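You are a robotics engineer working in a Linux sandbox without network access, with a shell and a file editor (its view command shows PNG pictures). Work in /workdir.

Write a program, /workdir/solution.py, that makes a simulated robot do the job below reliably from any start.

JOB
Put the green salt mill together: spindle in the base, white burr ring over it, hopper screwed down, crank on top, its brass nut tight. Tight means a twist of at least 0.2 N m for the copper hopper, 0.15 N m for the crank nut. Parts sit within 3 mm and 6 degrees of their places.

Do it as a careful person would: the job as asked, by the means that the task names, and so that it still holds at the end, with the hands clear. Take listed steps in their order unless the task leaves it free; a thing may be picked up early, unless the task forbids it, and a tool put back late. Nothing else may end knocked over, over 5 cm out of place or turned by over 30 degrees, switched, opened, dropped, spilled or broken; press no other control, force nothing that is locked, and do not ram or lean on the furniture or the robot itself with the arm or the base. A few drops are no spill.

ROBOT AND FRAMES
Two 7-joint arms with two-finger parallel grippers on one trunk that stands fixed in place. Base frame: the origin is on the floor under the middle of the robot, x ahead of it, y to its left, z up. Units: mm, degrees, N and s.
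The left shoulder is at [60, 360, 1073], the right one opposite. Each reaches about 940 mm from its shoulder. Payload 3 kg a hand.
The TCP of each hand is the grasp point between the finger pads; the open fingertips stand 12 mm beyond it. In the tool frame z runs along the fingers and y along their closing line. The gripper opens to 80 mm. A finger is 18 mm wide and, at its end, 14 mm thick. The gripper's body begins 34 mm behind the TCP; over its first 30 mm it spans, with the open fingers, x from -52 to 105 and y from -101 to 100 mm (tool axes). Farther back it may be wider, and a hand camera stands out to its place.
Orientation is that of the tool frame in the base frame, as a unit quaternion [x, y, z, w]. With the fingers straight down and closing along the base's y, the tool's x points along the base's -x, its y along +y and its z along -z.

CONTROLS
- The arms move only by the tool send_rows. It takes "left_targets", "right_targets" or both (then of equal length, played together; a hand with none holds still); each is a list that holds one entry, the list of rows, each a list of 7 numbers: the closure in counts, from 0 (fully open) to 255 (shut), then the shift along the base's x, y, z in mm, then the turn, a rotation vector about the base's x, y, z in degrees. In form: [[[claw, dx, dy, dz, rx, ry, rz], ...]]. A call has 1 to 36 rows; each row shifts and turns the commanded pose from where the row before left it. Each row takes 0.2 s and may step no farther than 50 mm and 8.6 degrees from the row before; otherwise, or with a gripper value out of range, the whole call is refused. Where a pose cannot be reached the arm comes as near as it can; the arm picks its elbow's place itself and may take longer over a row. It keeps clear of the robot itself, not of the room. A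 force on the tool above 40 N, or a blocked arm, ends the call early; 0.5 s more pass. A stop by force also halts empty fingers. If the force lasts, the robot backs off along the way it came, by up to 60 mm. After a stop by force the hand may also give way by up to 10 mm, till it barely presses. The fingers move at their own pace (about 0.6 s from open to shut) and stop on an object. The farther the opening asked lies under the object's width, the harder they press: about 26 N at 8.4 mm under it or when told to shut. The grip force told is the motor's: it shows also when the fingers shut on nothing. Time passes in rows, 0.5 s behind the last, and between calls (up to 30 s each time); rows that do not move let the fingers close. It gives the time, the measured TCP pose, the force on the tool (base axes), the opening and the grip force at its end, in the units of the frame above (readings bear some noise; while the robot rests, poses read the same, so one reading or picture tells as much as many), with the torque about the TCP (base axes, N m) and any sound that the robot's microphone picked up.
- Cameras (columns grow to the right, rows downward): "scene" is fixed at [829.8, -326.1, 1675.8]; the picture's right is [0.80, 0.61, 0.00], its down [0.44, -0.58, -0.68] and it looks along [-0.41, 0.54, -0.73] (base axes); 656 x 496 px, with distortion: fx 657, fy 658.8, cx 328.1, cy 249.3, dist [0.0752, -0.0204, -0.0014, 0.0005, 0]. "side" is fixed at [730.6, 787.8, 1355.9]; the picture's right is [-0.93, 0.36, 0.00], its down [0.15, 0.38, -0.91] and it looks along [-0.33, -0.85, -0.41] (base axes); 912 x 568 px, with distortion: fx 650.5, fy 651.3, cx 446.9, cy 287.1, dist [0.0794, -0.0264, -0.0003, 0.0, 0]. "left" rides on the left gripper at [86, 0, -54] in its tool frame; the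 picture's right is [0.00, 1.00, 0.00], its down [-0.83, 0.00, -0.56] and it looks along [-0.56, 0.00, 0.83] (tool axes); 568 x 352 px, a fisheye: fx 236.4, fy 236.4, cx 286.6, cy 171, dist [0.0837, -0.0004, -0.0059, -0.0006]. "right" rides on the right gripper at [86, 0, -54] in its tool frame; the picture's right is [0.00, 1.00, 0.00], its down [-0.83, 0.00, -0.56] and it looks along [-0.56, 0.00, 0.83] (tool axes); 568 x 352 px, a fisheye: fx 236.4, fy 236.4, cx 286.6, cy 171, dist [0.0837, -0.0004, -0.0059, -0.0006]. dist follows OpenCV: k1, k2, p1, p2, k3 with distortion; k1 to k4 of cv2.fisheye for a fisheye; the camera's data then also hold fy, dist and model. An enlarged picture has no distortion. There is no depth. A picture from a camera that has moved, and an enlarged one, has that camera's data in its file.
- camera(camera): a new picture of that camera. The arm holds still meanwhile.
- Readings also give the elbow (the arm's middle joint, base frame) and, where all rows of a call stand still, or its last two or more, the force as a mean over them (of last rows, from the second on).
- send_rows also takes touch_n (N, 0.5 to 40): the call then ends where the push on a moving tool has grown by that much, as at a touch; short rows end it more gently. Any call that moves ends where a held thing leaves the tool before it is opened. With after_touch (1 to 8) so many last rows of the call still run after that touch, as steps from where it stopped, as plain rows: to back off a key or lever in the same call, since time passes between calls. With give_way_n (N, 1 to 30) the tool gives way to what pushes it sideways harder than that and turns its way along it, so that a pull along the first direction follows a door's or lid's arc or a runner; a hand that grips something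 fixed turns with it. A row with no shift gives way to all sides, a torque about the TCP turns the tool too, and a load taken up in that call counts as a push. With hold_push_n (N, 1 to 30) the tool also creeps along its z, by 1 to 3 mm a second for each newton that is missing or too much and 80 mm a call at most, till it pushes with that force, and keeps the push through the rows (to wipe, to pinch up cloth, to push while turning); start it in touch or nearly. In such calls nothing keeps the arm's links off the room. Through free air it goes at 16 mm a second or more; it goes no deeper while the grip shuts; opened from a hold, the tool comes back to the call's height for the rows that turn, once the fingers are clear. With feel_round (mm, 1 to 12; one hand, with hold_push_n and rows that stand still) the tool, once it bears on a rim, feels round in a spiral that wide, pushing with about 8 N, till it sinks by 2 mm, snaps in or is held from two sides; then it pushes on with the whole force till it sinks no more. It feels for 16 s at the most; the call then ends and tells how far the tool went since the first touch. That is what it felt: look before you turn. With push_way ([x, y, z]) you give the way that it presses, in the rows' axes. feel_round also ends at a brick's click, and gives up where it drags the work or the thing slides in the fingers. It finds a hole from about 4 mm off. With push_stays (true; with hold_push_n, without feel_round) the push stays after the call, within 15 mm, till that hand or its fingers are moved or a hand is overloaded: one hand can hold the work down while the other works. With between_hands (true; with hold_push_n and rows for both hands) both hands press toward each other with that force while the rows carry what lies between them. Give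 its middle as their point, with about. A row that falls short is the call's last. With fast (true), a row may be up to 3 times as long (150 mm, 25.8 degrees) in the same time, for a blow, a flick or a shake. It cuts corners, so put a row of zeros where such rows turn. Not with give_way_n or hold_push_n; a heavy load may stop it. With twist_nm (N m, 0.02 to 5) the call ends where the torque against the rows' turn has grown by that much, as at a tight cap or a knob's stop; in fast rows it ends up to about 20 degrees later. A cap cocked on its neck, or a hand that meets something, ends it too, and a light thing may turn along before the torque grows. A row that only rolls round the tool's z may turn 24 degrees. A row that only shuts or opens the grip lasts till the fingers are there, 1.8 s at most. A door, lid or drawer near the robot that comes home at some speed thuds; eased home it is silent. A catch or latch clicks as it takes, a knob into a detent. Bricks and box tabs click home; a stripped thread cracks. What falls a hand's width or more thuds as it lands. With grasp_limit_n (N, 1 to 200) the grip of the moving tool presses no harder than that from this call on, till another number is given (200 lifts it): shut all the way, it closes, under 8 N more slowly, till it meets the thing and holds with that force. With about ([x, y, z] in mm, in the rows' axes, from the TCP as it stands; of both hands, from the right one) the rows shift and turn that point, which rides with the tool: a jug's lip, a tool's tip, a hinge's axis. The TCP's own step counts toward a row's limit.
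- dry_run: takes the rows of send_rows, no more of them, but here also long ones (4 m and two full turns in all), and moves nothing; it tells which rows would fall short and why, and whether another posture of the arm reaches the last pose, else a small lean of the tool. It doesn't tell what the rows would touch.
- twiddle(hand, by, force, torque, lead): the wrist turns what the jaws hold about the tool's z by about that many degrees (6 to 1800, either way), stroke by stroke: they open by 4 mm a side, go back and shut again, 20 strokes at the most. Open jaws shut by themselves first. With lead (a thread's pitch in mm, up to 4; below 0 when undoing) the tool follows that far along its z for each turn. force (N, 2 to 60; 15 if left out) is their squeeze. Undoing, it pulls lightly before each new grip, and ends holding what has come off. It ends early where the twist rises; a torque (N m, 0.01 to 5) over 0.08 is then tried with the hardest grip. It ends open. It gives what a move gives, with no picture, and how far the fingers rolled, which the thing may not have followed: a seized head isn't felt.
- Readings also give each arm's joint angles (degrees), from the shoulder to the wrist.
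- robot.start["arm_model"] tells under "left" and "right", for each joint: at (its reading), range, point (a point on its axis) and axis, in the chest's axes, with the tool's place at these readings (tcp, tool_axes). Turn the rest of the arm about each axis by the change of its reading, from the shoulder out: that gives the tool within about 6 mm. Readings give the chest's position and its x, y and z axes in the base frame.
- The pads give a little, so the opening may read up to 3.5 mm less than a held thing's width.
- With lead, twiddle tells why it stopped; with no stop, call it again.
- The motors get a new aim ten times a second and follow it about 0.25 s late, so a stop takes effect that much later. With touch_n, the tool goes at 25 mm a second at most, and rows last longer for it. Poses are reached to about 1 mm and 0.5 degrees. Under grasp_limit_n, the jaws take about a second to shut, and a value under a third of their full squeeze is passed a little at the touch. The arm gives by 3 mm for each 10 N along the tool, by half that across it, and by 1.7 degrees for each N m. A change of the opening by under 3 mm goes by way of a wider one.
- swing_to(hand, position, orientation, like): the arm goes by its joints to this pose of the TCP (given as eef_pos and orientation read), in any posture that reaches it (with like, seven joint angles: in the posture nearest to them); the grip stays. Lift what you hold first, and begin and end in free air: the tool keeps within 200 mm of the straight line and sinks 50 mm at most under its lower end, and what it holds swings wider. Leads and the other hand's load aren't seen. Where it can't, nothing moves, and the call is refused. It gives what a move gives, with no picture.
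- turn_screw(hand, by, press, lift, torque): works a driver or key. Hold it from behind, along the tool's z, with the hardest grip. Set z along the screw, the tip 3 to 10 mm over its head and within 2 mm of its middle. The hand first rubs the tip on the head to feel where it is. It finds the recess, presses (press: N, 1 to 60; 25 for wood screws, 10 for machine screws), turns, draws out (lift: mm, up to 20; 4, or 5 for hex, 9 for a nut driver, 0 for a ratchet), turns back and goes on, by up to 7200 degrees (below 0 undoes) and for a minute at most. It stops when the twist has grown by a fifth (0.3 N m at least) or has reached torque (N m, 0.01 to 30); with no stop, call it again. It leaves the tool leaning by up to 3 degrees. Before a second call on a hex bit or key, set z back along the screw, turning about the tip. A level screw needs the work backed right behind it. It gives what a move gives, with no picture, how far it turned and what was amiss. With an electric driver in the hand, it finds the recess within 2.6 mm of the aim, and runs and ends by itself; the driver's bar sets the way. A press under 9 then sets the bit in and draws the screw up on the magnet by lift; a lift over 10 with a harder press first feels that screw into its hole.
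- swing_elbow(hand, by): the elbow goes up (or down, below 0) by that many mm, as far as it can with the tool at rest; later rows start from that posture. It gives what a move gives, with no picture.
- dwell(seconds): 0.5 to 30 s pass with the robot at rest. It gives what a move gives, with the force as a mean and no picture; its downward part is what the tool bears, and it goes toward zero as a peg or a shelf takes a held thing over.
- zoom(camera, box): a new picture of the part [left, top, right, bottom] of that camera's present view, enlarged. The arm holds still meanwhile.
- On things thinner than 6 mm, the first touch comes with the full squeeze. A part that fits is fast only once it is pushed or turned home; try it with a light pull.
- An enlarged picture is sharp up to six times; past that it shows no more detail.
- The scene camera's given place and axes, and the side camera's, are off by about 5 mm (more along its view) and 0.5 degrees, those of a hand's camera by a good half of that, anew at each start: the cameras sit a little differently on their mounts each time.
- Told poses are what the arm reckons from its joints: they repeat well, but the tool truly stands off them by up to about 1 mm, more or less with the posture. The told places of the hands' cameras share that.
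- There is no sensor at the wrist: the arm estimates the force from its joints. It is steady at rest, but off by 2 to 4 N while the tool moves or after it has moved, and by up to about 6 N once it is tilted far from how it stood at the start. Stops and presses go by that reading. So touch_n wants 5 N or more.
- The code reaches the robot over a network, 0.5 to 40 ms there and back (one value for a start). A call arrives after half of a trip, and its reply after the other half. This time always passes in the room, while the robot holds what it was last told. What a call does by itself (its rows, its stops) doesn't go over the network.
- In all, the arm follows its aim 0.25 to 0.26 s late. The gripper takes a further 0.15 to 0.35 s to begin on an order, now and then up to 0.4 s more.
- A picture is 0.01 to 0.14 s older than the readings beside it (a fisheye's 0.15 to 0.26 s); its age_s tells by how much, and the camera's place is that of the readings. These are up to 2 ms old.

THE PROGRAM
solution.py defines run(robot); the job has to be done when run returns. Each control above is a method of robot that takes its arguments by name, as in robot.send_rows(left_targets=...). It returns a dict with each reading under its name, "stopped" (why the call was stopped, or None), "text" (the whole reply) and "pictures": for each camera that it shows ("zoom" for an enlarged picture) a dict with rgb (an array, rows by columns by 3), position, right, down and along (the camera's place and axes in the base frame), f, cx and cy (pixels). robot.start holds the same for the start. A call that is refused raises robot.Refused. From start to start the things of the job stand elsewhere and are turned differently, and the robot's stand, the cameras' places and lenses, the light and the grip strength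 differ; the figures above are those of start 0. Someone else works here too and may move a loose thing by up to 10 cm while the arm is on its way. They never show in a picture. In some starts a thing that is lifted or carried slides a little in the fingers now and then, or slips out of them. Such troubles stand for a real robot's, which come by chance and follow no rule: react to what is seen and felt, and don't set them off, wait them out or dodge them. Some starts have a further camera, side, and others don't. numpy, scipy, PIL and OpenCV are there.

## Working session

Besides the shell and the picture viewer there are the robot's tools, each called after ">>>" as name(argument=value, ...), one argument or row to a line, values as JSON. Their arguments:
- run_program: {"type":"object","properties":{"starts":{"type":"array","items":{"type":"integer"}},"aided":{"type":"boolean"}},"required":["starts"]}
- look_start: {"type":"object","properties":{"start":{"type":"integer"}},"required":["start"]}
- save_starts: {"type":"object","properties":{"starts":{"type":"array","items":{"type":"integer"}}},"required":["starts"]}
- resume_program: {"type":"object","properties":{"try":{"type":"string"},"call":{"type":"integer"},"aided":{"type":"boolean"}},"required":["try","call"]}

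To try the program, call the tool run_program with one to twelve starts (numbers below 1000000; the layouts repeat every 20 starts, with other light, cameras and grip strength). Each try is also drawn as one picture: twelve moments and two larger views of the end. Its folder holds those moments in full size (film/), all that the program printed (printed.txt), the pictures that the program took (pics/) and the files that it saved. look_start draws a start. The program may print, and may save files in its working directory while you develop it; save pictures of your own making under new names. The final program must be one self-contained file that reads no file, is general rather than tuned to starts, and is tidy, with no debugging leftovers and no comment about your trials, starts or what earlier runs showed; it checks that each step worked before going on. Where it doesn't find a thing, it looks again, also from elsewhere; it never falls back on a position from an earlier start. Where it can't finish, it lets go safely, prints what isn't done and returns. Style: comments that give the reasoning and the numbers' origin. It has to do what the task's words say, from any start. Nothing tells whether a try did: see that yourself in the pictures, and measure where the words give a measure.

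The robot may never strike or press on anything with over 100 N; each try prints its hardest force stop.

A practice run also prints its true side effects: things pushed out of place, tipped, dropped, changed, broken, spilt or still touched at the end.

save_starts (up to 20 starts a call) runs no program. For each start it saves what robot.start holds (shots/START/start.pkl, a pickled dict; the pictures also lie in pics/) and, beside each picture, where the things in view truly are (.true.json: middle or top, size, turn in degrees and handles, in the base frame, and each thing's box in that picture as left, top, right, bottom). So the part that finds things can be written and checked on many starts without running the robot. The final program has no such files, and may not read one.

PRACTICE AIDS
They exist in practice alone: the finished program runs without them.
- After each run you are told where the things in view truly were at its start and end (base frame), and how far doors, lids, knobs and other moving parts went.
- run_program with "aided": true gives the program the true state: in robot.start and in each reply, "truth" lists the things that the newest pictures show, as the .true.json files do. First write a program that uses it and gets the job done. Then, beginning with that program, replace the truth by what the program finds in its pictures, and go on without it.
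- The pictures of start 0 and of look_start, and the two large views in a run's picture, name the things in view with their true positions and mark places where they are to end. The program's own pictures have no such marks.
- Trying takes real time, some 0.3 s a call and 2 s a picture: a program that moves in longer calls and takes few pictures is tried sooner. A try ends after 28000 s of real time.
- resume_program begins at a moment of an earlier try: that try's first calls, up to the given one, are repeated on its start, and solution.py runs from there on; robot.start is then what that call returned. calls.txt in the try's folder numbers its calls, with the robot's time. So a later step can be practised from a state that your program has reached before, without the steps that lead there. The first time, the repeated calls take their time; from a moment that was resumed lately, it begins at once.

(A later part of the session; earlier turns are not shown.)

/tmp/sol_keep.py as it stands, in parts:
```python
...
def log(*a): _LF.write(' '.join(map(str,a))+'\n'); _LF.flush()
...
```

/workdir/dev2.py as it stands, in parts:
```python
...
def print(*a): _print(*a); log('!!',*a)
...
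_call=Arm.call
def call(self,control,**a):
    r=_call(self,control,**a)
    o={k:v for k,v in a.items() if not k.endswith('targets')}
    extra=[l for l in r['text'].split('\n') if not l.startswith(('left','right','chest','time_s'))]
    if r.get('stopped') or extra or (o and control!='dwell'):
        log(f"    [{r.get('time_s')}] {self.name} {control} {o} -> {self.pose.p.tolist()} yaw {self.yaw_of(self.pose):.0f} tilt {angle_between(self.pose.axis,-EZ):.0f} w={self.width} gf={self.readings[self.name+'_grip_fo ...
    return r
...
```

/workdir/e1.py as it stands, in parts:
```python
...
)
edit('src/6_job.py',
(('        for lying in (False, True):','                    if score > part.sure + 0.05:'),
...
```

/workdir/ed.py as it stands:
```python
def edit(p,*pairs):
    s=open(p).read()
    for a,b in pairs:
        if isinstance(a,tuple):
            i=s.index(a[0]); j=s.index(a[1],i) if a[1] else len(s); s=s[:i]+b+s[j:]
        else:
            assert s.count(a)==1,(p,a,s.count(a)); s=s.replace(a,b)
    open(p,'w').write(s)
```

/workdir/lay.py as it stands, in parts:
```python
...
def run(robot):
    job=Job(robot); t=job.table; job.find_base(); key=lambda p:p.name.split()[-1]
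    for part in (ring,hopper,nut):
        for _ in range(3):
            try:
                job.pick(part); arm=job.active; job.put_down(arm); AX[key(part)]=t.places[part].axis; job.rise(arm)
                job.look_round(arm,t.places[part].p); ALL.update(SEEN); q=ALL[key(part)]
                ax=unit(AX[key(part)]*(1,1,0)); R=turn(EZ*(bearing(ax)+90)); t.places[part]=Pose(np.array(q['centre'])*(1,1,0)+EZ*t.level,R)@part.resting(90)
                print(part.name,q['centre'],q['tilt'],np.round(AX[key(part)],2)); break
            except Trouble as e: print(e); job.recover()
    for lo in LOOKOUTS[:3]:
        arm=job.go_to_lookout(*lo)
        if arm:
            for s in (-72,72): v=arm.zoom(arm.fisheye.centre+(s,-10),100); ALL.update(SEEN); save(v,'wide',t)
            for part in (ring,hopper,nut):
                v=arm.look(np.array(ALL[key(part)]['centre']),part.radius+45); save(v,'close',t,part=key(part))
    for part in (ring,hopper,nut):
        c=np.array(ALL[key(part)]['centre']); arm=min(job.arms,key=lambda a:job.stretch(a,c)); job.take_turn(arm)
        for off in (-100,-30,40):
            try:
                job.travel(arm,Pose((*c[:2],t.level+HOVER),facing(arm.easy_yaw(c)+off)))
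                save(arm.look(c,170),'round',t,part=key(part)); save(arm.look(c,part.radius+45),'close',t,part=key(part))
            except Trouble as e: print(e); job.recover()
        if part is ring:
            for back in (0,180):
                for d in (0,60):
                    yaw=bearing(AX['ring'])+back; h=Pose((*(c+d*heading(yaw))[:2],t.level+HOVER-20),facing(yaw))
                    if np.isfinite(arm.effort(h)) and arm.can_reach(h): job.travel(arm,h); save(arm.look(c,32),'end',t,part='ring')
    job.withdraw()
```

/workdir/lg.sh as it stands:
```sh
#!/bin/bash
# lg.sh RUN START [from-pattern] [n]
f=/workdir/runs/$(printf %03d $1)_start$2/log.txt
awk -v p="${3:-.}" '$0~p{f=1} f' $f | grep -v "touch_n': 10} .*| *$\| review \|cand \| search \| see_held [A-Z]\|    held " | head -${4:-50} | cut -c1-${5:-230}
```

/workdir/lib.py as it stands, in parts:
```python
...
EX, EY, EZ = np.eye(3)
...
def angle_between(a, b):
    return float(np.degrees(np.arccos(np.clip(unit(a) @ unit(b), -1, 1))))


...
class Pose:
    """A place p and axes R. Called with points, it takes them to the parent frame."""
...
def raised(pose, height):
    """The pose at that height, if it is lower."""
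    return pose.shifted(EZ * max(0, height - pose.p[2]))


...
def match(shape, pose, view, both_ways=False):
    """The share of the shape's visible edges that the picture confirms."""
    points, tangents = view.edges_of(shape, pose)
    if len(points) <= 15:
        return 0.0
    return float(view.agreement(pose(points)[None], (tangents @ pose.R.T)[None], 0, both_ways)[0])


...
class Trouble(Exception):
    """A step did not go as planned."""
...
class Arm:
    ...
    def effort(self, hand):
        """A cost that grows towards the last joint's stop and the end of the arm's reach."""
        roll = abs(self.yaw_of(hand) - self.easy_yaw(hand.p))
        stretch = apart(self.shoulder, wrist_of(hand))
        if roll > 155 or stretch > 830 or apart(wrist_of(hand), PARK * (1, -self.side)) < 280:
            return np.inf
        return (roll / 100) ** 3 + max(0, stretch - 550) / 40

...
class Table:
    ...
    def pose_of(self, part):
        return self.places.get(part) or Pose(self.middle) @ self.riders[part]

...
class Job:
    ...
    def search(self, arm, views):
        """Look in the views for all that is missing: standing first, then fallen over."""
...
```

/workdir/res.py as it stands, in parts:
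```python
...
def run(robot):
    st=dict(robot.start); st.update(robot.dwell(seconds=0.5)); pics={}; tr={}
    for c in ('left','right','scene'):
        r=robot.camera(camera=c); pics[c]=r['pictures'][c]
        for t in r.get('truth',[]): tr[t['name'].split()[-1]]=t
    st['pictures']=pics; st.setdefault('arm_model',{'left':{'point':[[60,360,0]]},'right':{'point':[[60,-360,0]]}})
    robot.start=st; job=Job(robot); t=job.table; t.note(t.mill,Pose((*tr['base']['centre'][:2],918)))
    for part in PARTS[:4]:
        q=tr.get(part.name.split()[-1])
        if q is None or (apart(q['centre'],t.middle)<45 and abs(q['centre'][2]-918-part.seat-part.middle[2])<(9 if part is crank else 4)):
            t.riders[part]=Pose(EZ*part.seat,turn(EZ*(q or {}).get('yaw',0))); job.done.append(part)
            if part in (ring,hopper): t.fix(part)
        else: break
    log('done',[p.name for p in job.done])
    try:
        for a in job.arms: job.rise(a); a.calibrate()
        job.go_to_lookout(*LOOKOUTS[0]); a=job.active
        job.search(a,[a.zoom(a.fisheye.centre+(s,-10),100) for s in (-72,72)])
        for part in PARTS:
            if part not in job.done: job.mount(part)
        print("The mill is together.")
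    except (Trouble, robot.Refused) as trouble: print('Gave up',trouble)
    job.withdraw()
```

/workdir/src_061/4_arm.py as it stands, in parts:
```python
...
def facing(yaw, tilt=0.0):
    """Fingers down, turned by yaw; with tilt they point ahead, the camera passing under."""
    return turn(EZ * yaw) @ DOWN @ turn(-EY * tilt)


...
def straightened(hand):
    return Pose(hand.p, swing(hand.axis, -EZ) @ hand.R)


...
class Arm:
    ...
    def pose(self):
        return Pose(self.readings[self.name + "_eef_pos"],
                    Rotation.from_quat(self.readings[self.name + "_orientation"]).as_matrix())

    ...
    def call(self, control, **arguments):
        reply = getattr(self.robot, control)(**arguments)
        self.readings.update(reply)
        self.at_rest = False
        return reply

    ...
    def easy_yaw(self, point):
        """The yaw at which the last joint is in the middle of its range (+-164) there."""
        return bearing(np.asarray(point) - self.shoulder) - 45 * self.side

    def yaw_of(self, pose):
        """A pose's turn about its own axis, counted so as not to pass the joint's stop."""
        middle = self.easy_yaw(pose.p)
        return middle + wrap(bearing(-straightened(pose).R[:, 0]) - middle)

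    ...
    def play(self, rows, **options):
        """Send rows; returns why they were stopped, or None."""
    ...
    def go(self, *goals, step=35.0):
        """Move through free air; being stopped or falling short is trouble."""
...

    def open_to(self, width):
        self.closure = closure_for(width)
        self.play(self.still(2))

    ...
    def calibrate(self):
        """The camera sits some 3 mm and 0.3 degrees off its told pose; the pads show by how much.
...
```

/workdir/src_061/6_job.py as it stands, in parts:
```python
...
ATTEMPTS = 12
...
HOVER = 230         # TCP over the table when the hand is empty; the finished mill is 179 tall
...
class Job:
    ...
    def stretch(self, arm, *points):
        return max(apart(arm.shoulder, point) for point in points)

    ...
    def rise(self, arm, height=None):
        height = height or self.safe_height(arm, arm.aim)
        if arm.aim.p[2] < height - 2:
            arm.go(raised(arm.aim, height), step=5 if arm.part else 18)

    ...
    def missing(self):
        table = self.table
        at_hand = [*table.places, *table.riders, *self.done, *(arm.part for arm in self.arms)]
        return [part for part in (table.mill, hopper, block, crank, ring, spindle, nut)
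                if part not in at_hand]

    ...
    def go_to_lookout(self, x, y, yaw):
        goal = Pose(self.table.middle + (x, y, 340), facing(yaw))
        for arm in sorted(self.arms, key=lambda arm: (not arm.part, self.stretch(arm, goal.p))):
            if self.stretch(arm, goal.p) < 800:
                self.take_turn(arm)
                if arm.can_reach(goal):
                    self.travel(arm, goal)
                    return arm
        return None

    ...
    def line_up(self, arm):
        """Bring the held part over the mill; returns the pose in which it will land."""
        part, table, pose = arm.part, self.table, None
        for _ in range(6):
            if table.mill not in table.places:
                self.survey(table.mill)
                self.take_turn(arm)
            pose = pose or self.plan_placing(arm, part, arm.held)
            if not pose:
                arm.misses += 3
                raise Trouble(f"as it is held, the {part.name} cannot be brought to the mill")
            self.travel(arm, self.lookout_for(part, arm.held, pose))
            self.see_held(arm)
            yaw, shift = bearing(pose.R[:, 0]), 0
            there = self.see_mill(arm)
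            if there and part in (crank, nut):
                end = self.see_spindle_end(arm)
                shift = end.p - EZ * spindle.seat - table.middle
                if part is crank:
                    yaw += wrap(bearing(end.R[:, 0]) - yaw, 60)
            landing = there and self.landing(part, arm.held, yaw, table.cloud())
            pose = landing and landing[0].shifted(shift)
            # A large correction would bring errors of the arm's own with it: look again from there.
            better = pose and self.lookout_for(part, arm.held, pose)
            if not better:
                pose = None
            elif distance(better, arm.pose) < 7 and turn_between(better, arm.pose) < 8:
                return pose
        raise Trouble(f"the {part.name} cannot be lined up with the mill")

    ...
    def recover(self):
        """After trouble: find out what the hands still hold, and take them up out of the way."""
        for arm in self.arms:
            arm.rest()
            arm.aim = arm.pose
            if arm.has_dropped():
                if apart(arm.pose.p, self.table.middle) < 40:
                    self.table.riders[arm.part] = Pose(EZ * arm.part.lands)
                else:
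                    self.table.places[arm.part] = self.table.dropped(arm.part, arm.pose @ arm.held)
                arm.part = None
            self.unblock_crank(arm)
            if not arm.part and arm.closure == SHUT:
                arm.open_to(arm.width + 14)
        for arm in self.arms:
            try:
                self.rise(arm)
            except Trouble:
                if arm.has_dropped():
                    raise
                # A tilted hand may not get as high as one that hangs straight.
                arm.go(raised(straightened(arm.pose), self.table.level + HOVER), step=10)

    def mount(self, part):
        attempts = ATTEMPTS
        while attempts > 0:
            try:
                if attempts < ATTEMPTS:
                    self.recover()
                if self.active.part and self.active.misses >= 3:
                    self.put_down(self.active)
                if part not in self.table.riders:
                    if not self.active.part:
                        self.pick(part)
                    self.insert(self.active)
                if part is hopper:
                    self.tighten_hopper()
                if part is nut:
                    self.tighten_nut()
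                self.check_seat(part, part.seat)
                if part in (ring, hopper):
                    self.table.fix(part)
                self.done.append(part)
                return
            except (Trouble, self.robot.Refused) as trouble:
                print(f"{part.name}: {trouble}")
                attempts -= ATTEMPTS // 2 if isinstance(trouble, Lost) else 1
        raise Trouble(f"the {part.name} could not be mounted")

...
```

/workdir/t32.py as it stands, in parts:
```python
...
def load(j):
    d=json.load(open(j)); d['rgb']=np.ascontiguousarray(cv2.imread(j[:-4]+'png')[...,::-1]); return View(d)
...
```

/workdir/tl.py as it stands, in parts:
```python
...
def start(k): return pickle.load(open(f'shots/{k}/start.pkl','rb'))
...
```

View /workdir/runs/061_start108/film.png

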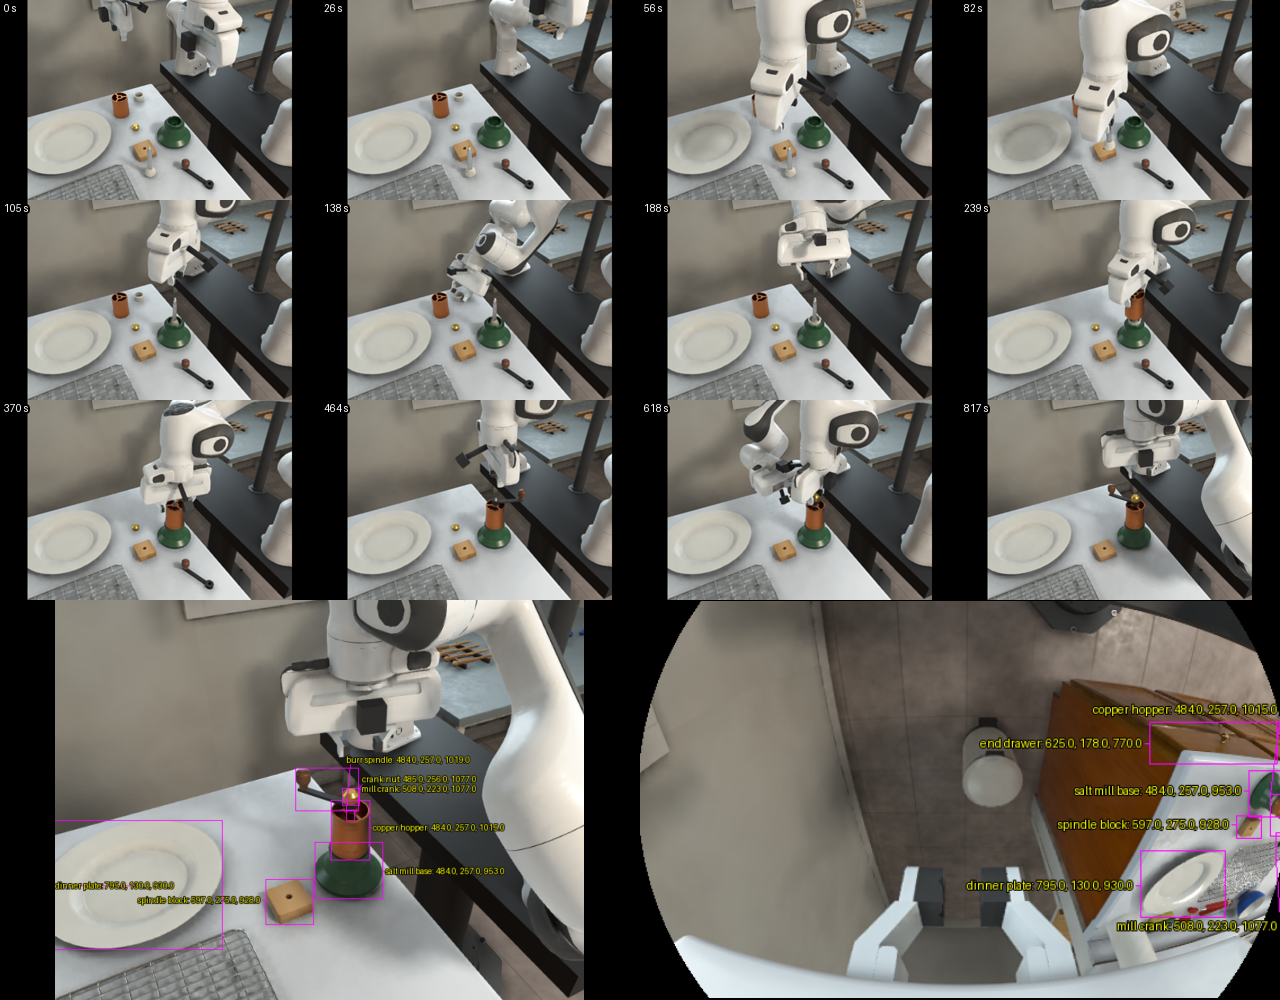

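```bash
cd /workdir && cat > solution.py <<'E'
def run(robot):
    for r in (robot.start, robot.dwell(seconds=0.5)):
        print({k:v for k,v in r.items() if k.startswith('left') and any(s in k for s in ('eef','orient','joint','elbow'))})
    print(robot.start.get('text','')[:900])
E
python3 - <<'E'
import pickle
s=pickle.load(open('/workdir/shots/8/start.pkl','rb')); m=s['arm_model']['left']; print(m)
E
```

```text
{'at': [2.18, -35.77, -2.92, 135.19, -1.71, 80.57, 0.08], 'range': [[-164.0, 164.0], [-99.0, 99.0], [-164.0, 164.0], [6.0, 174.0], [-164.0, 164.0], [-33.0, 179.0], [-209.0, 119.0]], 'point': [[60.0, 360.0, 0.0], [60.0, 360.0, 0.0], [-124.6, 367.0, 256.4], [-57.6, 368.7, 304.5], [334.7, 370.5, 322.9], [334.7, 370.5, 322.9], [422.7, 370.4, 215.8]], 'axis': [[0.0, 0.0, -1.0], [0.0381, 0.9993, 0.0], [0.5842, -0.0222, -0.8113], [-0.0033, 0.9996, -0.0298], [-0.9864, 0.0016, 0.1641], [0.0016, 1.0, -0.0003], [0.0004, 0.0003, 1.0]], 'slides': [False, False, False, False, False, False, False], 'tcp': [422.6, 370.3, 115.8], 'tool_axes': [[-1.0, 0.0001, 0.0004], [0.0001, 1.0, -0.0003], [-0.0004, -0.0003, -1.0]]}
```

>>> resume_program(
  try="061_start108",
  call=281,
  aided=true,
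)

```text
start 108: the program ran to its end; ended at 552 s after 1 calls; force stops 0; side effects: none; picture: runs/062_start108/film.png
truly, at the start (base frame, mm): salt mill base middle [485.0, 257.0, 953.0], turned 2.0 degrees; burr spindle middle [616.0, 358.0, 976.0], turned 78.0 degrees; burr ring middle [507.0, 15.0, 929.0], turned -31.0 degrees; mill crank middle [504.0, 420.0, 937.0], turned -68.0 degrees; copper hopper middle [597.0, 66.0, 955.0], turned 44.0 degrees; crank nut middle [582.0, 166.0, 926.0], turned 111.0 degrees; spindle block middle [597.0, 275.0, 928.0], turned -90.0 degrees; dinner plate middle [795.0, 130.0, 930.0], turned -90.0 degrees
truly, at the end (base frame, mm): salt mill base middle [484.0, 257.0, 953.0], turned -11.0 degrees; burr spindle middle [484.0, 257.0, 1019.0], turned 50.0 degrees; burr ring middle [484.0, 257.0, 985.0], turned 18.0 degrees; mill crank middle [442.0, 265.0, 1073.0], turned 170.0 degrees; copper hopper middle [484.0, 257.0, 1015.0], turned -27.0 degrees; crank nut middle [483.0, 257.0, 1083.0], turned 141.0 degrees; spindle block middle [597.0, 275.0, 928.0], turned -90.0 degrees; dinner plate middle [795.0, 130.0, 930.0], turned -90.0 degrees; end drawer middle [625.0, 178.0, 770.0], slid to 0.0 (shut 0.0, open 400.0); cooling rack middle [805.0, 490.0, 927.0], turned -90.0 degrees
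truly, parts that move: end drawer slides from 0 (shut) to 400 (open) mm: 0 at the start, 0 to 0 on the way, 0 at the end; linen drawer slides from 0 (shut) to 400 (open) mm: 0 at the start, 0 to 0 on the way, 0 at the end
{'left_eef_pos': [483.5, 257.0, 1088.8], 'left_orientation': [0.494, 0.87, 0.0, 0.001], 'left_joint angles': [21.3, -20.4, -7.0, 137.4, -2.7, 62.8, -43.3], 'left_elbow': [32.9, 381.0, 1397.9]}
{'left_eef_pos': [483.4, 257.0, 1088.8], 'left_orientation': [0.494, 0.87, 0.0, 0.001], 'left_joint angles': [21.3, -20.3, -7.0, 137.4, -2.7, 62.8, -43.3], 'left_elbow': [32.9, 381.0, 1397.9]}
time_s: 550.7
left_eef_pos: [483.5, 257.0, 1088.8]
left_orientation: [0.494, 0.87, 0.0, 0.001]
left_wrist_force: [0.6, 0.5, 0.9]
left_mean force: [0.4, 0.48, 1.18]
left_ft_torque: [-0.16, 0.03, -0.14]
left_width: 39.8
left_grip_force: 0.0
left_joint angles: [21.3, -20.4, -7.0, 137.4, -2.7, 62.8, -43.3]
left_elbow: [32.9, 381.0, 1397.9]
right_eef_pos: [505.9, 177.4, 1079.4]
right_orientation: [-0.562, 0.429, 0.562, 0.429]
right_wrist_force: [0.4, -4.3, -0.4]
right_mean force: [0.71, -4.31, -0.32]
right_ft_torque: [0.42, -0.07, 0.25]
right_width: 0.0
right_grip_force: 23.6
right_joint angles: [78.5, 32.5, -49.8, 109.6, 120.0, 91.5, -127.7]
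right_elbow: [164.9, -161.9, 1311.0]
chest position: [0.1, 0.1, 1073.0]
chest axes: [[1.0, 0.0, 0.0], [0.0, 1.0, 0.0], [0.0, 0.0, 1.0]]
```

>>> resume_program(
  try="061_start108",
  call=294,
  aided=true,
)

```text
start 108: the program ran to its end; ended at 765 s after 1 calls; force stops 0; side effects: none; picture: runs/063_start108/film.png
truly, at the start (base frame, mm): salt mill base middle [485.0, 257.0, 953.0], turned 2.0 degrees; burr spindle middle [616.0, 358.0, 976.0], turned 78.0 degrees; burr ring middle [507.0, 15.0, 929.0], turned -31.0 degrees; mill crank middle [504.0, 420.0, 937.0], turned -68.0 degrees; copper hopper middle [597.0, 66.0, 955.0], turned 44.0 degrees; crank nut middle [582.0, 166.0, 926.0], turned 111.0 degrees; spindle block middle [597.0, 275.0, 928.0], turned -90.0 degrees; dinner plate middle [795.0, 130.0, 930.0], turned -90.0 degrees
truly, at the end (base frame, mm): salt mill base middle [484.0, 257.0, 953.0], turned -11.0 degrees; burr spindle middle [485.0, 257.0, 1019.0], turned 176.0 degrees; mill crank middle [507.0, 222.0, 1077.0], turned -57.0 degrees; copper hopper middle [484.0, 257.0, 1015.0], turned -27.0 degrees; crank nut middle [485.0, 256.0, 1077.0], turned -154.0 degrees; spindle block middle [597.0, 275.0, 928.0], turned -90.0 degrees; dinner plate middle [795.0, 130.0, 930.0], turned -90.0 degrees; cooling rack middle [805.0, 490.0, 927.0], turned -90.0 degrees
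{'left_eef_pos': [485.3, 257.4, 1081.2], 'left_orientation': [0.816, -0.578, 0.0, -0.003], 'left_joint angles': [79.9, -39.4, -57.5, 135.8, -34.8, 71.6, -208.8], 'left_elbow': [98.9, 536.0, 1344.9]}
{'left_eef_pos': [485.2, 257.4, 1081.1], 'left_orientation': [0.816, -0.578, 0.0, -0.003], 'left_joint angles': [79.9, -39.4, -57.5, 135.9, -34.8, 71.6, -208.8], 'left_elbow': [98.9, 536.0, 1344.9]}
time_s: 763.6
left_eef_pos: [485.3, 257.4, 1081.2]
left_orientation: [0.816, -0.578, 0.0, -0.003]
left_wrist_force: [-0.7, 2.0, 0.7]
left_mean force: [-0.77, 1.62, -0.2]
left_ft_torque: [-0.14, -0.02, -0.11]
left_width: 36.5
left_grip_force: 0.0
left_joint angles: [79.9, -39.4, -57.5, 135.8, -34.8, 71.6, -208.8]
left_elbow: [98.9, 536.0, 1344.9]
right_eef_pos: [506.2, 177.8, 1079.2]
right_orientation: [-0.562, 0.429, 0.562, 0.429]
right_wrist_force: [1.0, -3.3, -1.1]
right_mean force: [0.43, -3.48, -0.8]
right_ft_torque: [0.6, 0.03, 0.33]
right_width: 0.0
right_grip_force: 23.6
right_joint angles: [77.8, 32.2, -48.9, 109.4, 119.7, 91.1, -127.8]
right_elbow: [165.9, -163.9, 1312.0]
chest position: [0.1, 0.1, 1073.0]
chest axes: [[1.0, 0.0, 0.0], [0.0, 1.0, 0.0], [0.0, 0.0, 1.0]]
fingers rolled: 900.0
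strokes: 6
```

>>> resume_program(
  try="061_start108",
  call=298,
  aided=true,
)

```text
start 108: the program ran to its end; ended at 769 s after 1 calls; force stops 0; side effects: none; picture: runs/064_start108/film.png
truly, at the start (base frame, mm): salt mill base middle [485.0, 257.0, 953.0], turned 2.0 degrees; burr spindle middle [616.0, 358.0, 976.0], turned 78.0 degrees; burr ring middle [507.0, 15.0, 929.0], turned -31.0 degrees; mill crank middle [504.0, 420.0, 937.0], turned -68.0 degrees; copper hopper middle [597.0, 66.0, 955.0], turned 44.0 degrees; crank nut middle [582.0, 166.0, 926.0], turned 111.0 degrees; spindle block middle [597.0, 275.0, 928.0], turned -90.0 degrees; dinner plate middle [795.0, 130.0, 930.0], turned -90.0 degrees
truly, at the end (base frame, mm): salt mill base middle [484.0, 257.0, 953.0], turned -11.0 degrees; burr spindle middle [484.0, 257.0, 1019.0], turned 176.0 degrees; mill crank middle [508.0, 223.0, 1077.0], turned -56.0 degrees; copper hopper middle [484.0, 257.0, 1015.0], turned -27.0 degrees; crank nut middle [485.0, 256.0, 1077.0], turned -153.0 degrees; spindle block middle [597.0, 275.0, 928.0], turned -90.0 degrees; dinner plate middle [795.0, 130.0, 930.0], turned -90.0 degrees; cooling rack middle [805.0, 490.0, 927.0], turned -90.0 degrees
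{'left_eef_pos': [484.5, 255.4, 1082.3], 'left_orientation': [-0.651, 0.759, 0.001, 0.002], 'left_joint angles': [118.3, -98.5, -56.3, 129.9, -74.0, 121.2, -208.7], 'left_elbow': [272.0, 609.0, 1072.0], "left joints allow a turn about the tool's z of": [0.0, -360.0]}
{'left_eef_pos': [484.4, 255.4, 1082.3], 'left_orientation': [-0.651, 0.759, 0.001, 0.002], 'left_joint angles': [118.3, -98.5, -56.3, 129.9, -74.0, 121.2, -208.7], 'left_elbow': [272.0, 609.0, 1072.0]}
time_s: 767.5
left_eef_pos: [484.5, 255.4, 1082.3]
left_orientation: [-0.651, 0.759, 0.001, 0.002]
left_wrist_force: [-0.4, -0.9, -2.5]
left_ft_torque: [-0.08, -0.11, 0.05]
left_width: 36.5
left_grip_force: 0.0
left_joint angles: [118.3, -98.5, -56.3, 129.9, -74.0, 121.2, -208.7]
left_elbow: [272.0, 609.0, 1072.0]
left hand out of reach, approached as far as the arm can: row 1 (row 1: joint 2, 7 at its end (1 is at the shoulder); short by 1.0 mm and 6.0 degrees)
right_eef_pos: [506.0, 178.0, 1079.0]
right_orientation: [-0.562, 0.429, 0.562, 0.429]
right_wrist_force: [0.3, -4.3, -1.7]
right_ft_torque: [0.6, -0.04, 0.22]
right_width: 0.0
right_grip_force: 22.9
right_joint angles: [77.8, 32.2, -48.9, 109.4, 119.6, 91.1, -127.8]
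right_elbow: [165.9, -164.2, 1312.1]
left joints allow a turn about the tool's z of: [0.0, -360.0]
chest position: [0.1, 0.1, 1073.0]
chest axes: [[1.0, 0.0, 0.0], [
```

```bash
cd /workdir && python3 - <<'E'
import glob,re,numpy as np
for f in sorted(glob.glob('runs/05[79]_*/log.txt')):
    last={}; out=[]
    for l in open(f):
        m=re.match(r"\s+\[[\d.]+\] (left|right) (\w+) (\{.*?\}) -> \[([-\d., ]+)\] yaw (-?\d+)",l)
        if not m: continue
        p=eval(m[4]); s=1 if m[1]=='left' else -1
        easy=np.degrees(np.arctan2(p[1]-360*s,p[0]-60))-45*s; r=int(m[5])-easy
        if m[2]=='twiddle':
            k=re.search(r'rolled: ([\d.]+) / strokes: (\d+)',l)
            out.append(f"{'H' if '2.0' in m[3] else 'N'}{m[1][0]} {last[m[1]]:.0f}>{r:.0f}({k and k[1][:-2]}/{k and k[2]})")
        last[m[1]]=r
    print(f[5:-8],' '.join(out))
E
```

```text
057_start22 Hl -2>-142(1040/7) Hl -142>-42(132/3) Nl -2>-142(1040/7) Nl -142>-142(900/6) Nl -142>-73(451/5)
057_start24 Hr 7>-144(1050/7) Hr -144>-33(124/3) Nr -5>-144(1040/7) Nr -144>-144(900/6) Nr -144>-58(595/6)
057_start37 Hl -4>-145(1040/7) Hl -145>-37(118/3) Nl 5>-145(1050/7) Nl -145>-146(900/6) Nl -145>-135(890/6)
057_start49 Hr 7>-145(1050/7) Hr -145>-31(101/3) Nl 7>-145(1050/7) Nl -145>-155(910/6) Nl -155>-82(826/7)
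057_start50 
057_start51 Hr 6>-144(1050/7) Hr -144>-39(118/3) Nl -8>-173(1070/7) Nl -173>-153(880/6) Nl -153>-124(320/4)
057_start53 Hl -1>-153(1050/7) Hl -153>-43(114/3) Nl -1>-142(1040/7) Nl -142>-142(900/6) Nl -142>-85(844/7)
057_start55 Hr -2>-142(1040/7) Hr -142>-38(125/3) Nr 2>-139(1040/7) Nr -139>-139(900/6) Nr -139>-115(686/6)
057_start56 Hl 2>-140(1040/7) Hl -140>-52(142/3) Nl -4>-135(1030/7) Nl -135>-135(900/6) Nl -135>-79(271/4)
057_start58 Hl -3>-142(1040/7) Hl -142>-47(125/3) Nr 3>-137(1040/7) Nr -137>-137(900/6) Nr -137>-51(454/5)
057_start59 Hr 6>-145(1050/7) Hr -145>-29(118/3) Nr -6>-137(1030/7) Nr -137>-137(900/6) Nr -137>23(551/6)
057_start64 Hr -3>-145(1040/7) Hr -145>-37(125/3) Nr -5>-144(1040/7) Nr -144>-146(900/6) Nr -146>-35(781/7)
059_start60 Hl 4>-145(1050/7) Hl -145>-31(113/3) Nl -7>-137(1030/7) Nl -137>-137(900/6) Nl -137>-105(680/7)
059_start61 Hr 2>-150(1050/7) Hr -150>-49(135/3) Nl -2>-167(1070/7) Nl -167>-149(880/6) Nl -149>-107(491/5)
059_start62 
059_start63 Hr -0>-165(1070/7) Hr -165>-45(102/3) Nr -7>-148(1040/7) Nr -148>-150(900/6) Nr -150>-67(628/6)
059_start65 Hr -1>-142(1040/7) Hr -142>-37(125/3) Nl -2>-144(1040/7) Nl -144>-145(900/6) Nl -145>-88(294/4)
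059_start66 Hr -6>-136(1030/7) Hr -136>-58(139/3) Nr 7>-144(1050/7) Nr -144>-145(900/6) Nr -145>19(371/5)
059_start67 Hl -4>-144(1040/7) Hl -144>-61(149/3) Nr 6>-144(1050/7) Nr -144>-144(900/6) Nr -144>-50(620/7)
059_start68 Hl -3>-153(1050/7) Hl -154>-38(118/3) Nl -1>179(1080/7) Nl 178>168(910/6) Nl 168>-79(601/6)
059_start69 Hr -7>-147(1040/7) Hr -147>-47(125/3) Nl -6>-147(1040/7) Nl -147>-167(920/6) Nl -167>-112(659/6)
059_start71 Hr 7>-144(1050/7) Hr -144>-39(118/3) Nl 7>-153(1060/7) Nl -153>-153(900/6) Nl -153>7(561/7)
059_start72 Hl 2>-138(1040/7) Hl -138>-49(126/3) Nl 6>-143(1050/7) Nl -143>-143(900/6) Nl -143>-89(467/5)
059_start77 Hl 6>-144(1050/7) Hl -144>-32(125/3) Nl 2>-138(1040/7) Nl -138>-138(900/6) Nl -138>31(545/6)
```

```bash
cd /workdir && cat > solution.py <<'E'
import numpy as np
def run(robot):
    r=robot.start
    def show(t,r): print(t,r['time_s'],r['left_joint angles'],r['left_elbow'],r['left_eef_pos'],[l[:100] for l in r['text'].split('\n') if not l.startswith(('left_','right_','chest','time_s'))])
    for k,to in enumerate((75,110,75)):
        roll=to-(r['left_joint angles'][6]+45); n=int(abs(roll)//8+1)
        r=robot.send_rows(left_targets=[[[128,0,0,0,0,0,roll/n]]*n]); show('unwound',r)
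        r=robot.twiddle(hand='left',by=1080,force=15,torque=.25,lead=1.0); show('twiddled',r)
    r=robot.swing_elbow(hand='left',by=200); show('elbow',r)
E
```

```text
(no output)
```

>>> resume_program(
  try="061_start108",
  call=281,
  aided=true,
)

```text
start 108: the program ran to its end; ended at 732 s after 7 calls; force stops 0; side effects: none; picture: runs/065_start108/film.png
truly, at the start (base frame, mm): salt mill base middle [485.0, 257.0, 953.0], turned 2.0 degrees; burr spindle middle [616.0, 358.0, 976.0], turned 78.0 degrees; burr ring middle [507.0, 15.0, 929.0], turned -31.0 degrees; mill crank middle [504.0, 420.0, 937.0], turned -68.0 degrees; copper hopper middle [597.0, 66.0, 955.0], turned 44.0 degrees; crank nut middle [582.0, 166.0, 926.0], turned 111.0 degrees; spindle block middle [597.0, 275.0, 928.0], turned -90.0 degrees; dinner plate middle [795.0, 130.0, 930.0], turned -90.0 degrees
truly, at the end (base frame, mm): salt mill base middle [484.0, 257.0, 953.0], turned -11.0 degrees; burr spindle middle [485.0, 257.0, 1019.0], turned 176.0 degrees; mill crank middle [507.0, 222.0, 1077.0], turned -57.0 degrees; copper hopper middle [484.0, 257.0, 1015.0], turned -27.0 degrees; crank nut middle [485.0, 257.0, 1077.0], turned -156.0 degrees; spindle block middle [597.0, 275.0, 928.0], turned -90.0 degrees; dinner plate middle [795.0, 130.0, 930.0], turned -90.0 degrees; cooling rack middle [805.0, 490.0, 927.0], turned -90.0 degrees
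unwound 553.2 [10.3, -20.3, 3.2, 137.4, 1.2, 62.7, 27.0] [28.0, 360.9, 1397.9] [483.3, 256.6, 1088.8] ["left joints allow a turn about the tool's z of: [280.0, -100.0]"]
twiddled 621.0 [47.8, -22.7, -31.4, 136.4, -12.5, 64.7, -142.2] [54.1, 431.0, 1391.9] [484.5, 256.6, 1085.8] ['fingers rolled: 1080.0', 'strokes: 7']
unwound 626.7 [15.2, -20.3, -1.2, 138.1, -1.1, 61.3, 55.6] [30.0, 370.0, 1397.9] [484.6, 256.4, 1085.8] ["left joints allow a turn about the tool's z of: [310.0, -70.0]"]
twiddled 696.1 [49.2, -23.9, -32.5, 138.1, -14.8, 62.5, -113.8] [50.9, 438.0, 1390.0] [484.3, 255.7, 1081.7] ['fingers rolled: 1080.0', 'strokes: 7']
unwound 700.3 [27.1, -19.6, -12.4, 137.2, -4.6, 63.0, 22.0] [41.0, 389.1, 1397.8] [484.1, 256.1, 1081.9] ["left joints allow a turn about the tool's z of: [270.0, -100.0]"]
twiddled 730.7 [43.0, -21.6, -27.3, 137.2, -10.7, 63.2, -97.6] [51.0, 420.0, 1394.0] [485.5, 256.8, 1081.3] ['fingers rolled: 298.0', 'strokes: 4', 'stopped: the twist at the wrist rose to the torque asked for']
elbow 731.6 [43.0, -21.6, -27.3, 137.2, -10.7, 63.2, -97.6] [51.0, 420.0, 1394.0] [485.5, 256.8, 1081.3] ['left hand out of reach, approached as far as the arm can: row 1']
```

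```bash
cd /workdir && cat > solution.py <<'E'
import numpy as np
def run(robot):
    r=robot.start
    def show(t,r): print(t,r['time_s'],r['left_joint angles'],r['left_elbow'],r['left_eef_pos'],[l[:100] for l in r['text'].split('\n') if not l.startswith(('left_','right_','chest','time_s'))])
    show('start',r)
    for k in range(3):
        roll=-(r['left_joint angles'][6]+45); n=int(abs(roll)//8+1)
        r=robot.send_rows(left_targets=[[[128,0,0,0,0,0,roll/n]]*n]); show('unwound',r)
    r=robot.swing_elbow(hand='left',by=200); show('elbow',r)
E
```

```text
(no output)
```

>>> resume_program(
  try="061_start108",
  call=310,
  aided=true,
)

```text
start 108: the program ran to its end; ended at 797 s after 4 calls; force stops 0; side effects: none; picture: runs/066_start108/film.png
truly, at the start (base frame, mm): salt mill base middle [485.0, 257.0, 953.0], turned 2.0 degrees; burr spindle middle [616.0, 358.0, 976.0], turned 78.0 degrees; burr ring middle [507.0, 15.0, 929.0], turned -31.0 degrees; mill crank middle [504.0, 420.0, 937.0], turned -68.0 degrees; copper hopper middle [597.0, 66.0, 955.0], turned 44.0 degrees; crank nut middle [582.0, 166.0, 926.0], turned 111.0 degrees; spindle block middle [597.0, 275.0, 928.0], turned -90.0 degrees; dinner plate middle [795.0, 130.0, 930.0], turned -90.0 degrees
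truly, at the end (base frame, mm): salt mill base middle [484.0, 257.0, 953.0], turned -11.0 degrees; burr spindle middle [484.0, 257.0, 1019.0], turned 176.0 degrees; mill crank middle [508.0, 223.0, 1077.0], turned -56.0 degrees; copper hopper middle [484.0, 257.0, 1015.0], turned -27.0 degrees; crank nut middle [485.0, 256.0, 1077.0], turned -153.0 degrees; spindle block middle [597.0, 275.0, 928.0], turned -90.0 degrees; dinner plate middle [795.0, 130.0, 930.0], turned -90.0 degrees; end drawer middle [625.0, 178.0, 770.0], slid to 0.0 (shut 0.0, open 400.0)
truly, parts that move: end drawer slides from 0 (shut) to 400 (open) mm: 0 at the start, 0 to 0 on the way, 0 at the end
start 787.7 [128.2, -98.5, -46.2, 121.6, -71.8, 131.6, -208.7] [304.9, 575.0, 1082.9] [483.5, 254.7, 1147.9] []
unwound 792.4 [98.6, -61.1, -57.8, 126.1, -47.9, 95.3, -62.9] [167.0, 602.0, 1264.0] [482.6, 255.0, 1148.0] ["left joints allow a turn about the tool's z of: [160.0, -210.0]"]
unwound 793.6 [96.0, -57.9, -57.6, 126.5, -45.7, 92.6, -47.2] [155.0, 596.1, 1278.1] [482.8, 254.6, 1147.9] ["left joints allow a turn about the tool's z of: [180.0, -190.0]"]
unwound 794.3 [95.6, -57.4, -57.5, 126.6, -45.2, 92.2, -45.2] [153.1, 594.0, 1281.1] [482.7, 254.4, 1148.0] ["left joints allow a turn about the tool's z of: [180.0, -190.0]"]
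elbow 796.5 [30.1, -23.0, -14.1, 130.4, -5.5, 71.9, -79.4] [27.0, 402.1, 1395.0] [482.6, 254.3, 1148.1] ['left hand out of reach, approached as far as the arm can: row 1']
```

```bash
cd /workdir && python3 - <<'E'
from ed import edit
edit('src/4_arm.py',
 ("    def open_to(self, width):",'''    def unwind(self):
        """At its stop the last joint pushes the elbow down, and from there little is in reach."""
        roll = self.side * (self.readings[self.name + "_joint angles"][6] + 45)    # -45 is its middle
        if abs(roll) > 160:
            self.play([[self.closure, 0, 0, 0, *self.aim.axis * roll / 24]] * 24)
            self.call("swing_elbow", hand=self.name, by=300)
            self.aim = self.pose

    def open_to(self, width):'''.replace("    # -45 is its middle","  # -45: its middle")))
edit('src/6_job.py',
 ("""        for _ in range(6):
            hand = Pose(self.table.pose_of(part).p + EZ * grip, facing(arm.yaw_of(arm.aim)))
""","""        # The first stroke is of 180 degrees; begun here, it ends far from the last joint's stop.
        wound_back = facing(arm.easy_yaw(self.table.middle) + 100)
        for _ in range(6):
            hand = Pose(self.table.pose_of(part).p + EZ * grip, wound_back)
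"""),
 ("""                arm.go(raised(straightened(arm.pose), self.table.level + HOVER), step=10)
""","""                arm.go(raised(straightened(arm.pose), self.table.level + HOVER), step=10)
            arm.unwind()
"""))
s=open('dev2.py').read()
s=s.replace("    r=_call(self,control,**a)\n","""    r=_call(self,control,**a)
    j=r.get(self.name+'_joint angles'); e=r.get(self.name+'_elbow')
    if j and (abs(j[6]+45)>150 or e[2]<1250): log(f'    POSTURE {self.name} {j} elbow {e} tcp {self.pose.p.tolist()} tilt {angle_between(self.pose.axis,-EZ):.0f}')
""")
open('dev2.py','w').write(s)
s=open('res.py').read()
s=s.replace("        for a in job.arms: job.rise(a); a.calibrate()","        job.recover()\n        for a in job.arms: a.calibrate()")
open('res.py','w').write(s)
E
awk 'length>100' src/*.py; ./build.sh dev2.py res.py; python3 -c "import solution"
```

```text
(no output)
```

>>> resume_program(
  try="061_start108",
  call=310,
  aided=true,
)

```text
start 108: the program ran to its end; ended at 1124 s after 102 calls; force stops 0; side effects: none; picture: runs/067_start108/film.png
truly, at the start (base frame, mm): salt mill base middle [485.0, 257.0, 953.0], turned 2.0 degrees; burr spindle middle [616.0, 358.0, 976.0], turned 78.0 degrees; burr ring middle [507.0, 15.0, 929.0], turned -31.0 degrees; mill crank middle [504.0, 420.0, 937.0], turned -68.0 degrees; copper hopper middle [597.0, 66.0, 955.0], turned 44.0 degrees; crank nut middle [582.0, 166.0, 926.0], turned 111.0 degrees; spindle block middle [597.0, 275.0, 928.0], turned -90.0 degrees; dinner plate middle [795.0, 130.0, 930.0], turned -90.0 degrees
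truly, at the end (base frame, mm): salt mill base middle [484.0, 257.0, 953.0], turned -11.0 degrees; burr spindle middle [484.0, 257.0, 1019.0], turned 176.0 degrees; burr ring middle [484.0, 257.0, 985.0], turned 18.0 degrees; mill crank middle [508.0, 223.0, 1077.0], turned -56.0 degrees; copper hopper middle [484.0, 257.0, 1015.0], turned -27.0 degrees; crank nut middle [485.0, 256.0, 1077.0], turned -153.0 degrees
truly, parts that move: end drawer slides from 0 (shut) to 400 (open) mm: 0 at the start, 0 to 0 on the way, 0 at the end
nut: the nut is nowhere to be seen
nut: the nut is nowhere to be seen
Gave up the nut could not be mounted
```

```bash
cd /workdir && ./lg.sh 67 108 . 16 220; grep -c POSTURE runs/067_start108/log.txt; grep POSTURE runs/067_start108/log.txt | tail -8 | cut -c1-200
```

```text
done ['spindle', 'burr ring', 'hopper', 'crank']
[788.7 cpu 0] recover
    POSTURE left [128.2, -98.5, -46.2, 121.6, -71.8, 131.6, -208.7] elbow [304.9, 575.0, 1082.9] tcp [483.5, 254.7, 1147.9] tilt 0
    [798.9] left swing_elbow {'hand': 'left', 'by': 300} -> [482.5, 254.7, 1148.6] yaw -119 tilt 1 w=80.0 gf=0.0 F=[0.8, 0.6, -0.6] Tz=-0.07 | 
    fit#1 calibrate pads [482.7, 255.6, 1152.1] ax[-0.8, 0.2] down yaw61.3 s=0.87 moved [-0.0, 0.7, 3.7]
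    fit#2 calibrate pads [331.0, -501.0, 1227.1] ax[-0.0, 0.3] down yaw-179.8 s=0.92 moved [-0.2, -1.2, -1.4]
[804.8 cpu 1] go_to_lookout
[810.7 cpu 20] mount nut
[810.7 cpu 20] pick nut
[810.7 cpu 20] go_to_lookout
[810.7 cpu 39] go_to_lookout
    ident wooden block [597.8, 274.2, 918.0] ax[0.0, 0.0] up yaw-179.7 s=0.64 TRUE 0
[852.0 cpu 59] go_to_lookout
[875.5 cpu 71] go_to_lookout
[892.4 cpu 82] go_to_lookout
[907.9 cpu 92] go_to_lookout
3
    POSTURE left [128.2, -98.5, -46.2, 121.6, -71.8, 131.6, -208.7] elbow [304.9, 575.0, 1082.9] tcp [483.5, 254.7, 1147.9] tilt 0
    POSTURE left [-24.5, -11.9, 53.6, 98.5, 9.4, 88.6, 118.5] elbow [72.2, 292.1, 1392.0] tcp [483.6, 56.4, 1258.0] tilt 0
    POSTURE left [-24.4, -11.9, 53.5, 98.5, 9.4, 88.5, 118.4] elbow [72.1, 292.8, 1392.0] tcp [483.7, 56.7, 1258.2] tilt 0
```

```bash
cd /workdir && python3 - <<'E'
from ed import edit
edit('src/6_job.py',
 ("            if self.stretch(arm, goal.p) < 800:\n","            if np.isfinite(arm.effort(goal)):\n"),
 ("""                attempts -= ATTEMPTS // 2 if isinstance(trouble, Lost) else 1
""","""                attempts -= 1
                if isinstance(trouble, Lost):
                    # A search from all lookouts is long. The one place it leaves out is the mill.
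                    attempts -= ATTEMPTS // 2 - 1
                    if part in self.missing():
                        self.table.riders[part] = Pose(EZ * part.lands)
"""))
E
sed -n '/def mount/,/def withdraw/p' src/6_job.py; ./build.sh dev2.py res.py; python3 -c "import solution"
```

```text
    def mount(self, part):
        attempts = ATTEMPTS
        while attempts > 0:
            try:
                if attempts < ATTEMPTS:
                    self.recover()
                if self.active.part and self.active.misses >= 3:
                    self.put_down(self.active)
                if part not in self.table.riders:
                    if not self.active.part:
                        self.pick(part)
                    self.insert(self.active)
                if part is hopper:
                    self.tighten_hopper()
                if part is nut:
                    self.tighten_nut()
                self.check_seat(part, part.seat)
                if part in (ring, hopper):
                    self.table.fix(part)
                self.done.append(part)
                return
            except (Trouble, self.robot.Refused) as trouble:
                print(f"{part.name}: {trouble}")
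                attempts -= 1
                if isinstance(trouble, Lost):
                    # A search from all lookouts is long. The one place it leaves out is the mill.
                    attempts -= ATTEMPTS // 2 - 1
                    if part in self.missing():
                        self.table.riders[part] = Pose(EZ * part.lands)
        raise Trouble(f"the {part.name} could not be mounted")

    def withdraw(self):
```

>>> resume_program(
  try="061_start108",
  call=310,
  aided=true,
)

```text
start 108: the program ran to its end; ended at 1097 s after 114 calls; force stops 0; side effects: none; picture: runs/068_start108/film.png
truly, at the start (base frame, mm): salt mill base middle [485.0, 257.0, 953.0], turned 2.0 degrees; burr spindle middle [616.0, 358.0, 976.0], turned 78.0 degrees; burr ring middle [507.0, 15.0, 929.0], turned -31.0 degrees; mill crank middle [504.0, 420.0, 937.0], turned -68.0 degrees; copper hopper middle [597.0, 66.0, 955.0], turned 44.0 degrees; crank nut middle [582.0, 166.0, 926.0], turned 111.0 degrees; spindle block middle [597.0, 275.0, 928.0], turned -90.0 degrees; dinner plate middle [795.0, 130.0, 930.0], turned -90.0 degrees
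truly, at the end (base frame, mm): salt mill base middle [484.0, 257.0, 953.0], turned -11.0 degrees; burr spindle middle [484.0, 258.0, 1019.0], turned 7.0 degrees; burr ring middle [484.0, 257.0, 985.0], turned 18.0 degrees; mill crank middle [455.0, 287.0, 1077.0], turned 135.0 degrees; copper hopper middle [484.0, 257.0, 1015.0], turned -27.0 degrees; crank nut middle [484.0, 258.0, 1077.0], turned -22.0 degrees
truly, parts that move: end drawer slides from 0 (shut) to 400 (open) mm: 0 at the start, 0 to 0 on the way, 0 at the end; linen drawer slides from 0 (shut) to 400 (open) mm: 0 at the start, 0 to 0 on the way, 0 at the end
nut: the nut is nowhere to be seen
The mill is together.
```

```bash
cd /workdir && ./lg.sh 68 108 "check_seat nut" 60 250 | grep -v "fit#"
```

```text
[980.2 cpu 134] check_seat nut
    POSTURE right [55.1, 47.8, 1.4, 35.0, -1.4, 97.1, -34.1] elbow [224.1, -121.0, 1224.0] tcp [483.2, 257.6, 1147.6] tilt 0
    POSTURE right [55.1, 47.8, 1.4, 35.0, -1.4, 97.1, -34.1] elbow [224.1, -121.0, 1224.0] tcp [483.2, 257.3, 1147.7] tilt 0
[983.9 cpu 136] block_crank left
[996.1 cpu 136] screw_down right nut
    POSTURE right [55.1, 48.4, 1.4, 33.9, -1.4, 97.6, -34.2] elbow [224.8, -119.9, 1221.0] tcp [483.6, 257.4, 1148.0] tilt 0
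    [1048.3] right twiddle {'hand': 'right', 'by': 1080, 'force': 15, 'torque': 0.25, 'lead': 1.0} -> [484.7, 257.6, 1082.7] yaw 18 tilt 0 w=36.7 gf=0.2 F=[0.6, -0.5, -1.6] Tz=0.07 | fingers rolled: 363.0 / strokes: 4 / stopped: the twist at the wris
    truth [('spindle', [484.0, 258.0, 1019.0], 9.0, 1), ('crank', [454.0, 286.0, 1077.0], 137.0, 1), ('nut', [484.0, 258.0, 1077.0], 33.0, 1)]
    [1057.7] right send_rows {'grasp_limit_n': 200} -> [484.1, 257.3, 1082.7] yaw 221 tilt 0 w=22.9 gf=34.3 F=[0.8, 0.4, -2.1] Tz=0.0 | 
  PUSH [2.7, 1.8, 3.3, 3.3, 2.3, 3.7, 4.4, 3.2, 3.2, 0.9, 0.2, 1.8]
[1084.8 cpu 137] check_seat nut
    POSTURE right [58.0, 47.3, -6.4, 36.1, 4.7, 96.6, 73.8] elbow [220.1, -121.0, 1227.1] tcp [483.6, 256.9, 1147.2] tilt 0
    POSTURE right [58.0, 47.3, -6.4, 36.1, 4.7, 96.6, 73.8] elbow [220.1, -121.0, 1227.1] tcp [483.6, 256.8, 1147.1] tilt 0
    truth [('spindle', [484.0, 258.0, 1019.0], 7.0, 0), ('crank', [455.0, 287.0, 1077.0], 135.0, 0), ('nut', [484.0, 258.0, 1077.0], -22.0, 0)]
!! The mill is together.
[1087.9 cpu 138] recover
```

```bash
cd /workdir && python3 - <<'E'
from ed import edit
edit('src/6_job.py',
 (("                attempts -= 1\n                if isinstance(trouble, Lost):","        raise Trouble(f\"the {part.name} could not be mounted\")"),
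  """                # A search from all lookouts is long; the one place that it leaves out is the mill.
                lost = isinstance(trouble, Lost)
                attempts -= ATTEMPTS // 2 if lost else 1
                if lost and part in self.missing():
                    self.table.riders[part] = Pose(EZ * part.lands)
"""))
E
./build.sh; python3 -c "import solution"; awk 'length>100' solution.py; cp solution.py final_069.py
```

```text
(no output)
```

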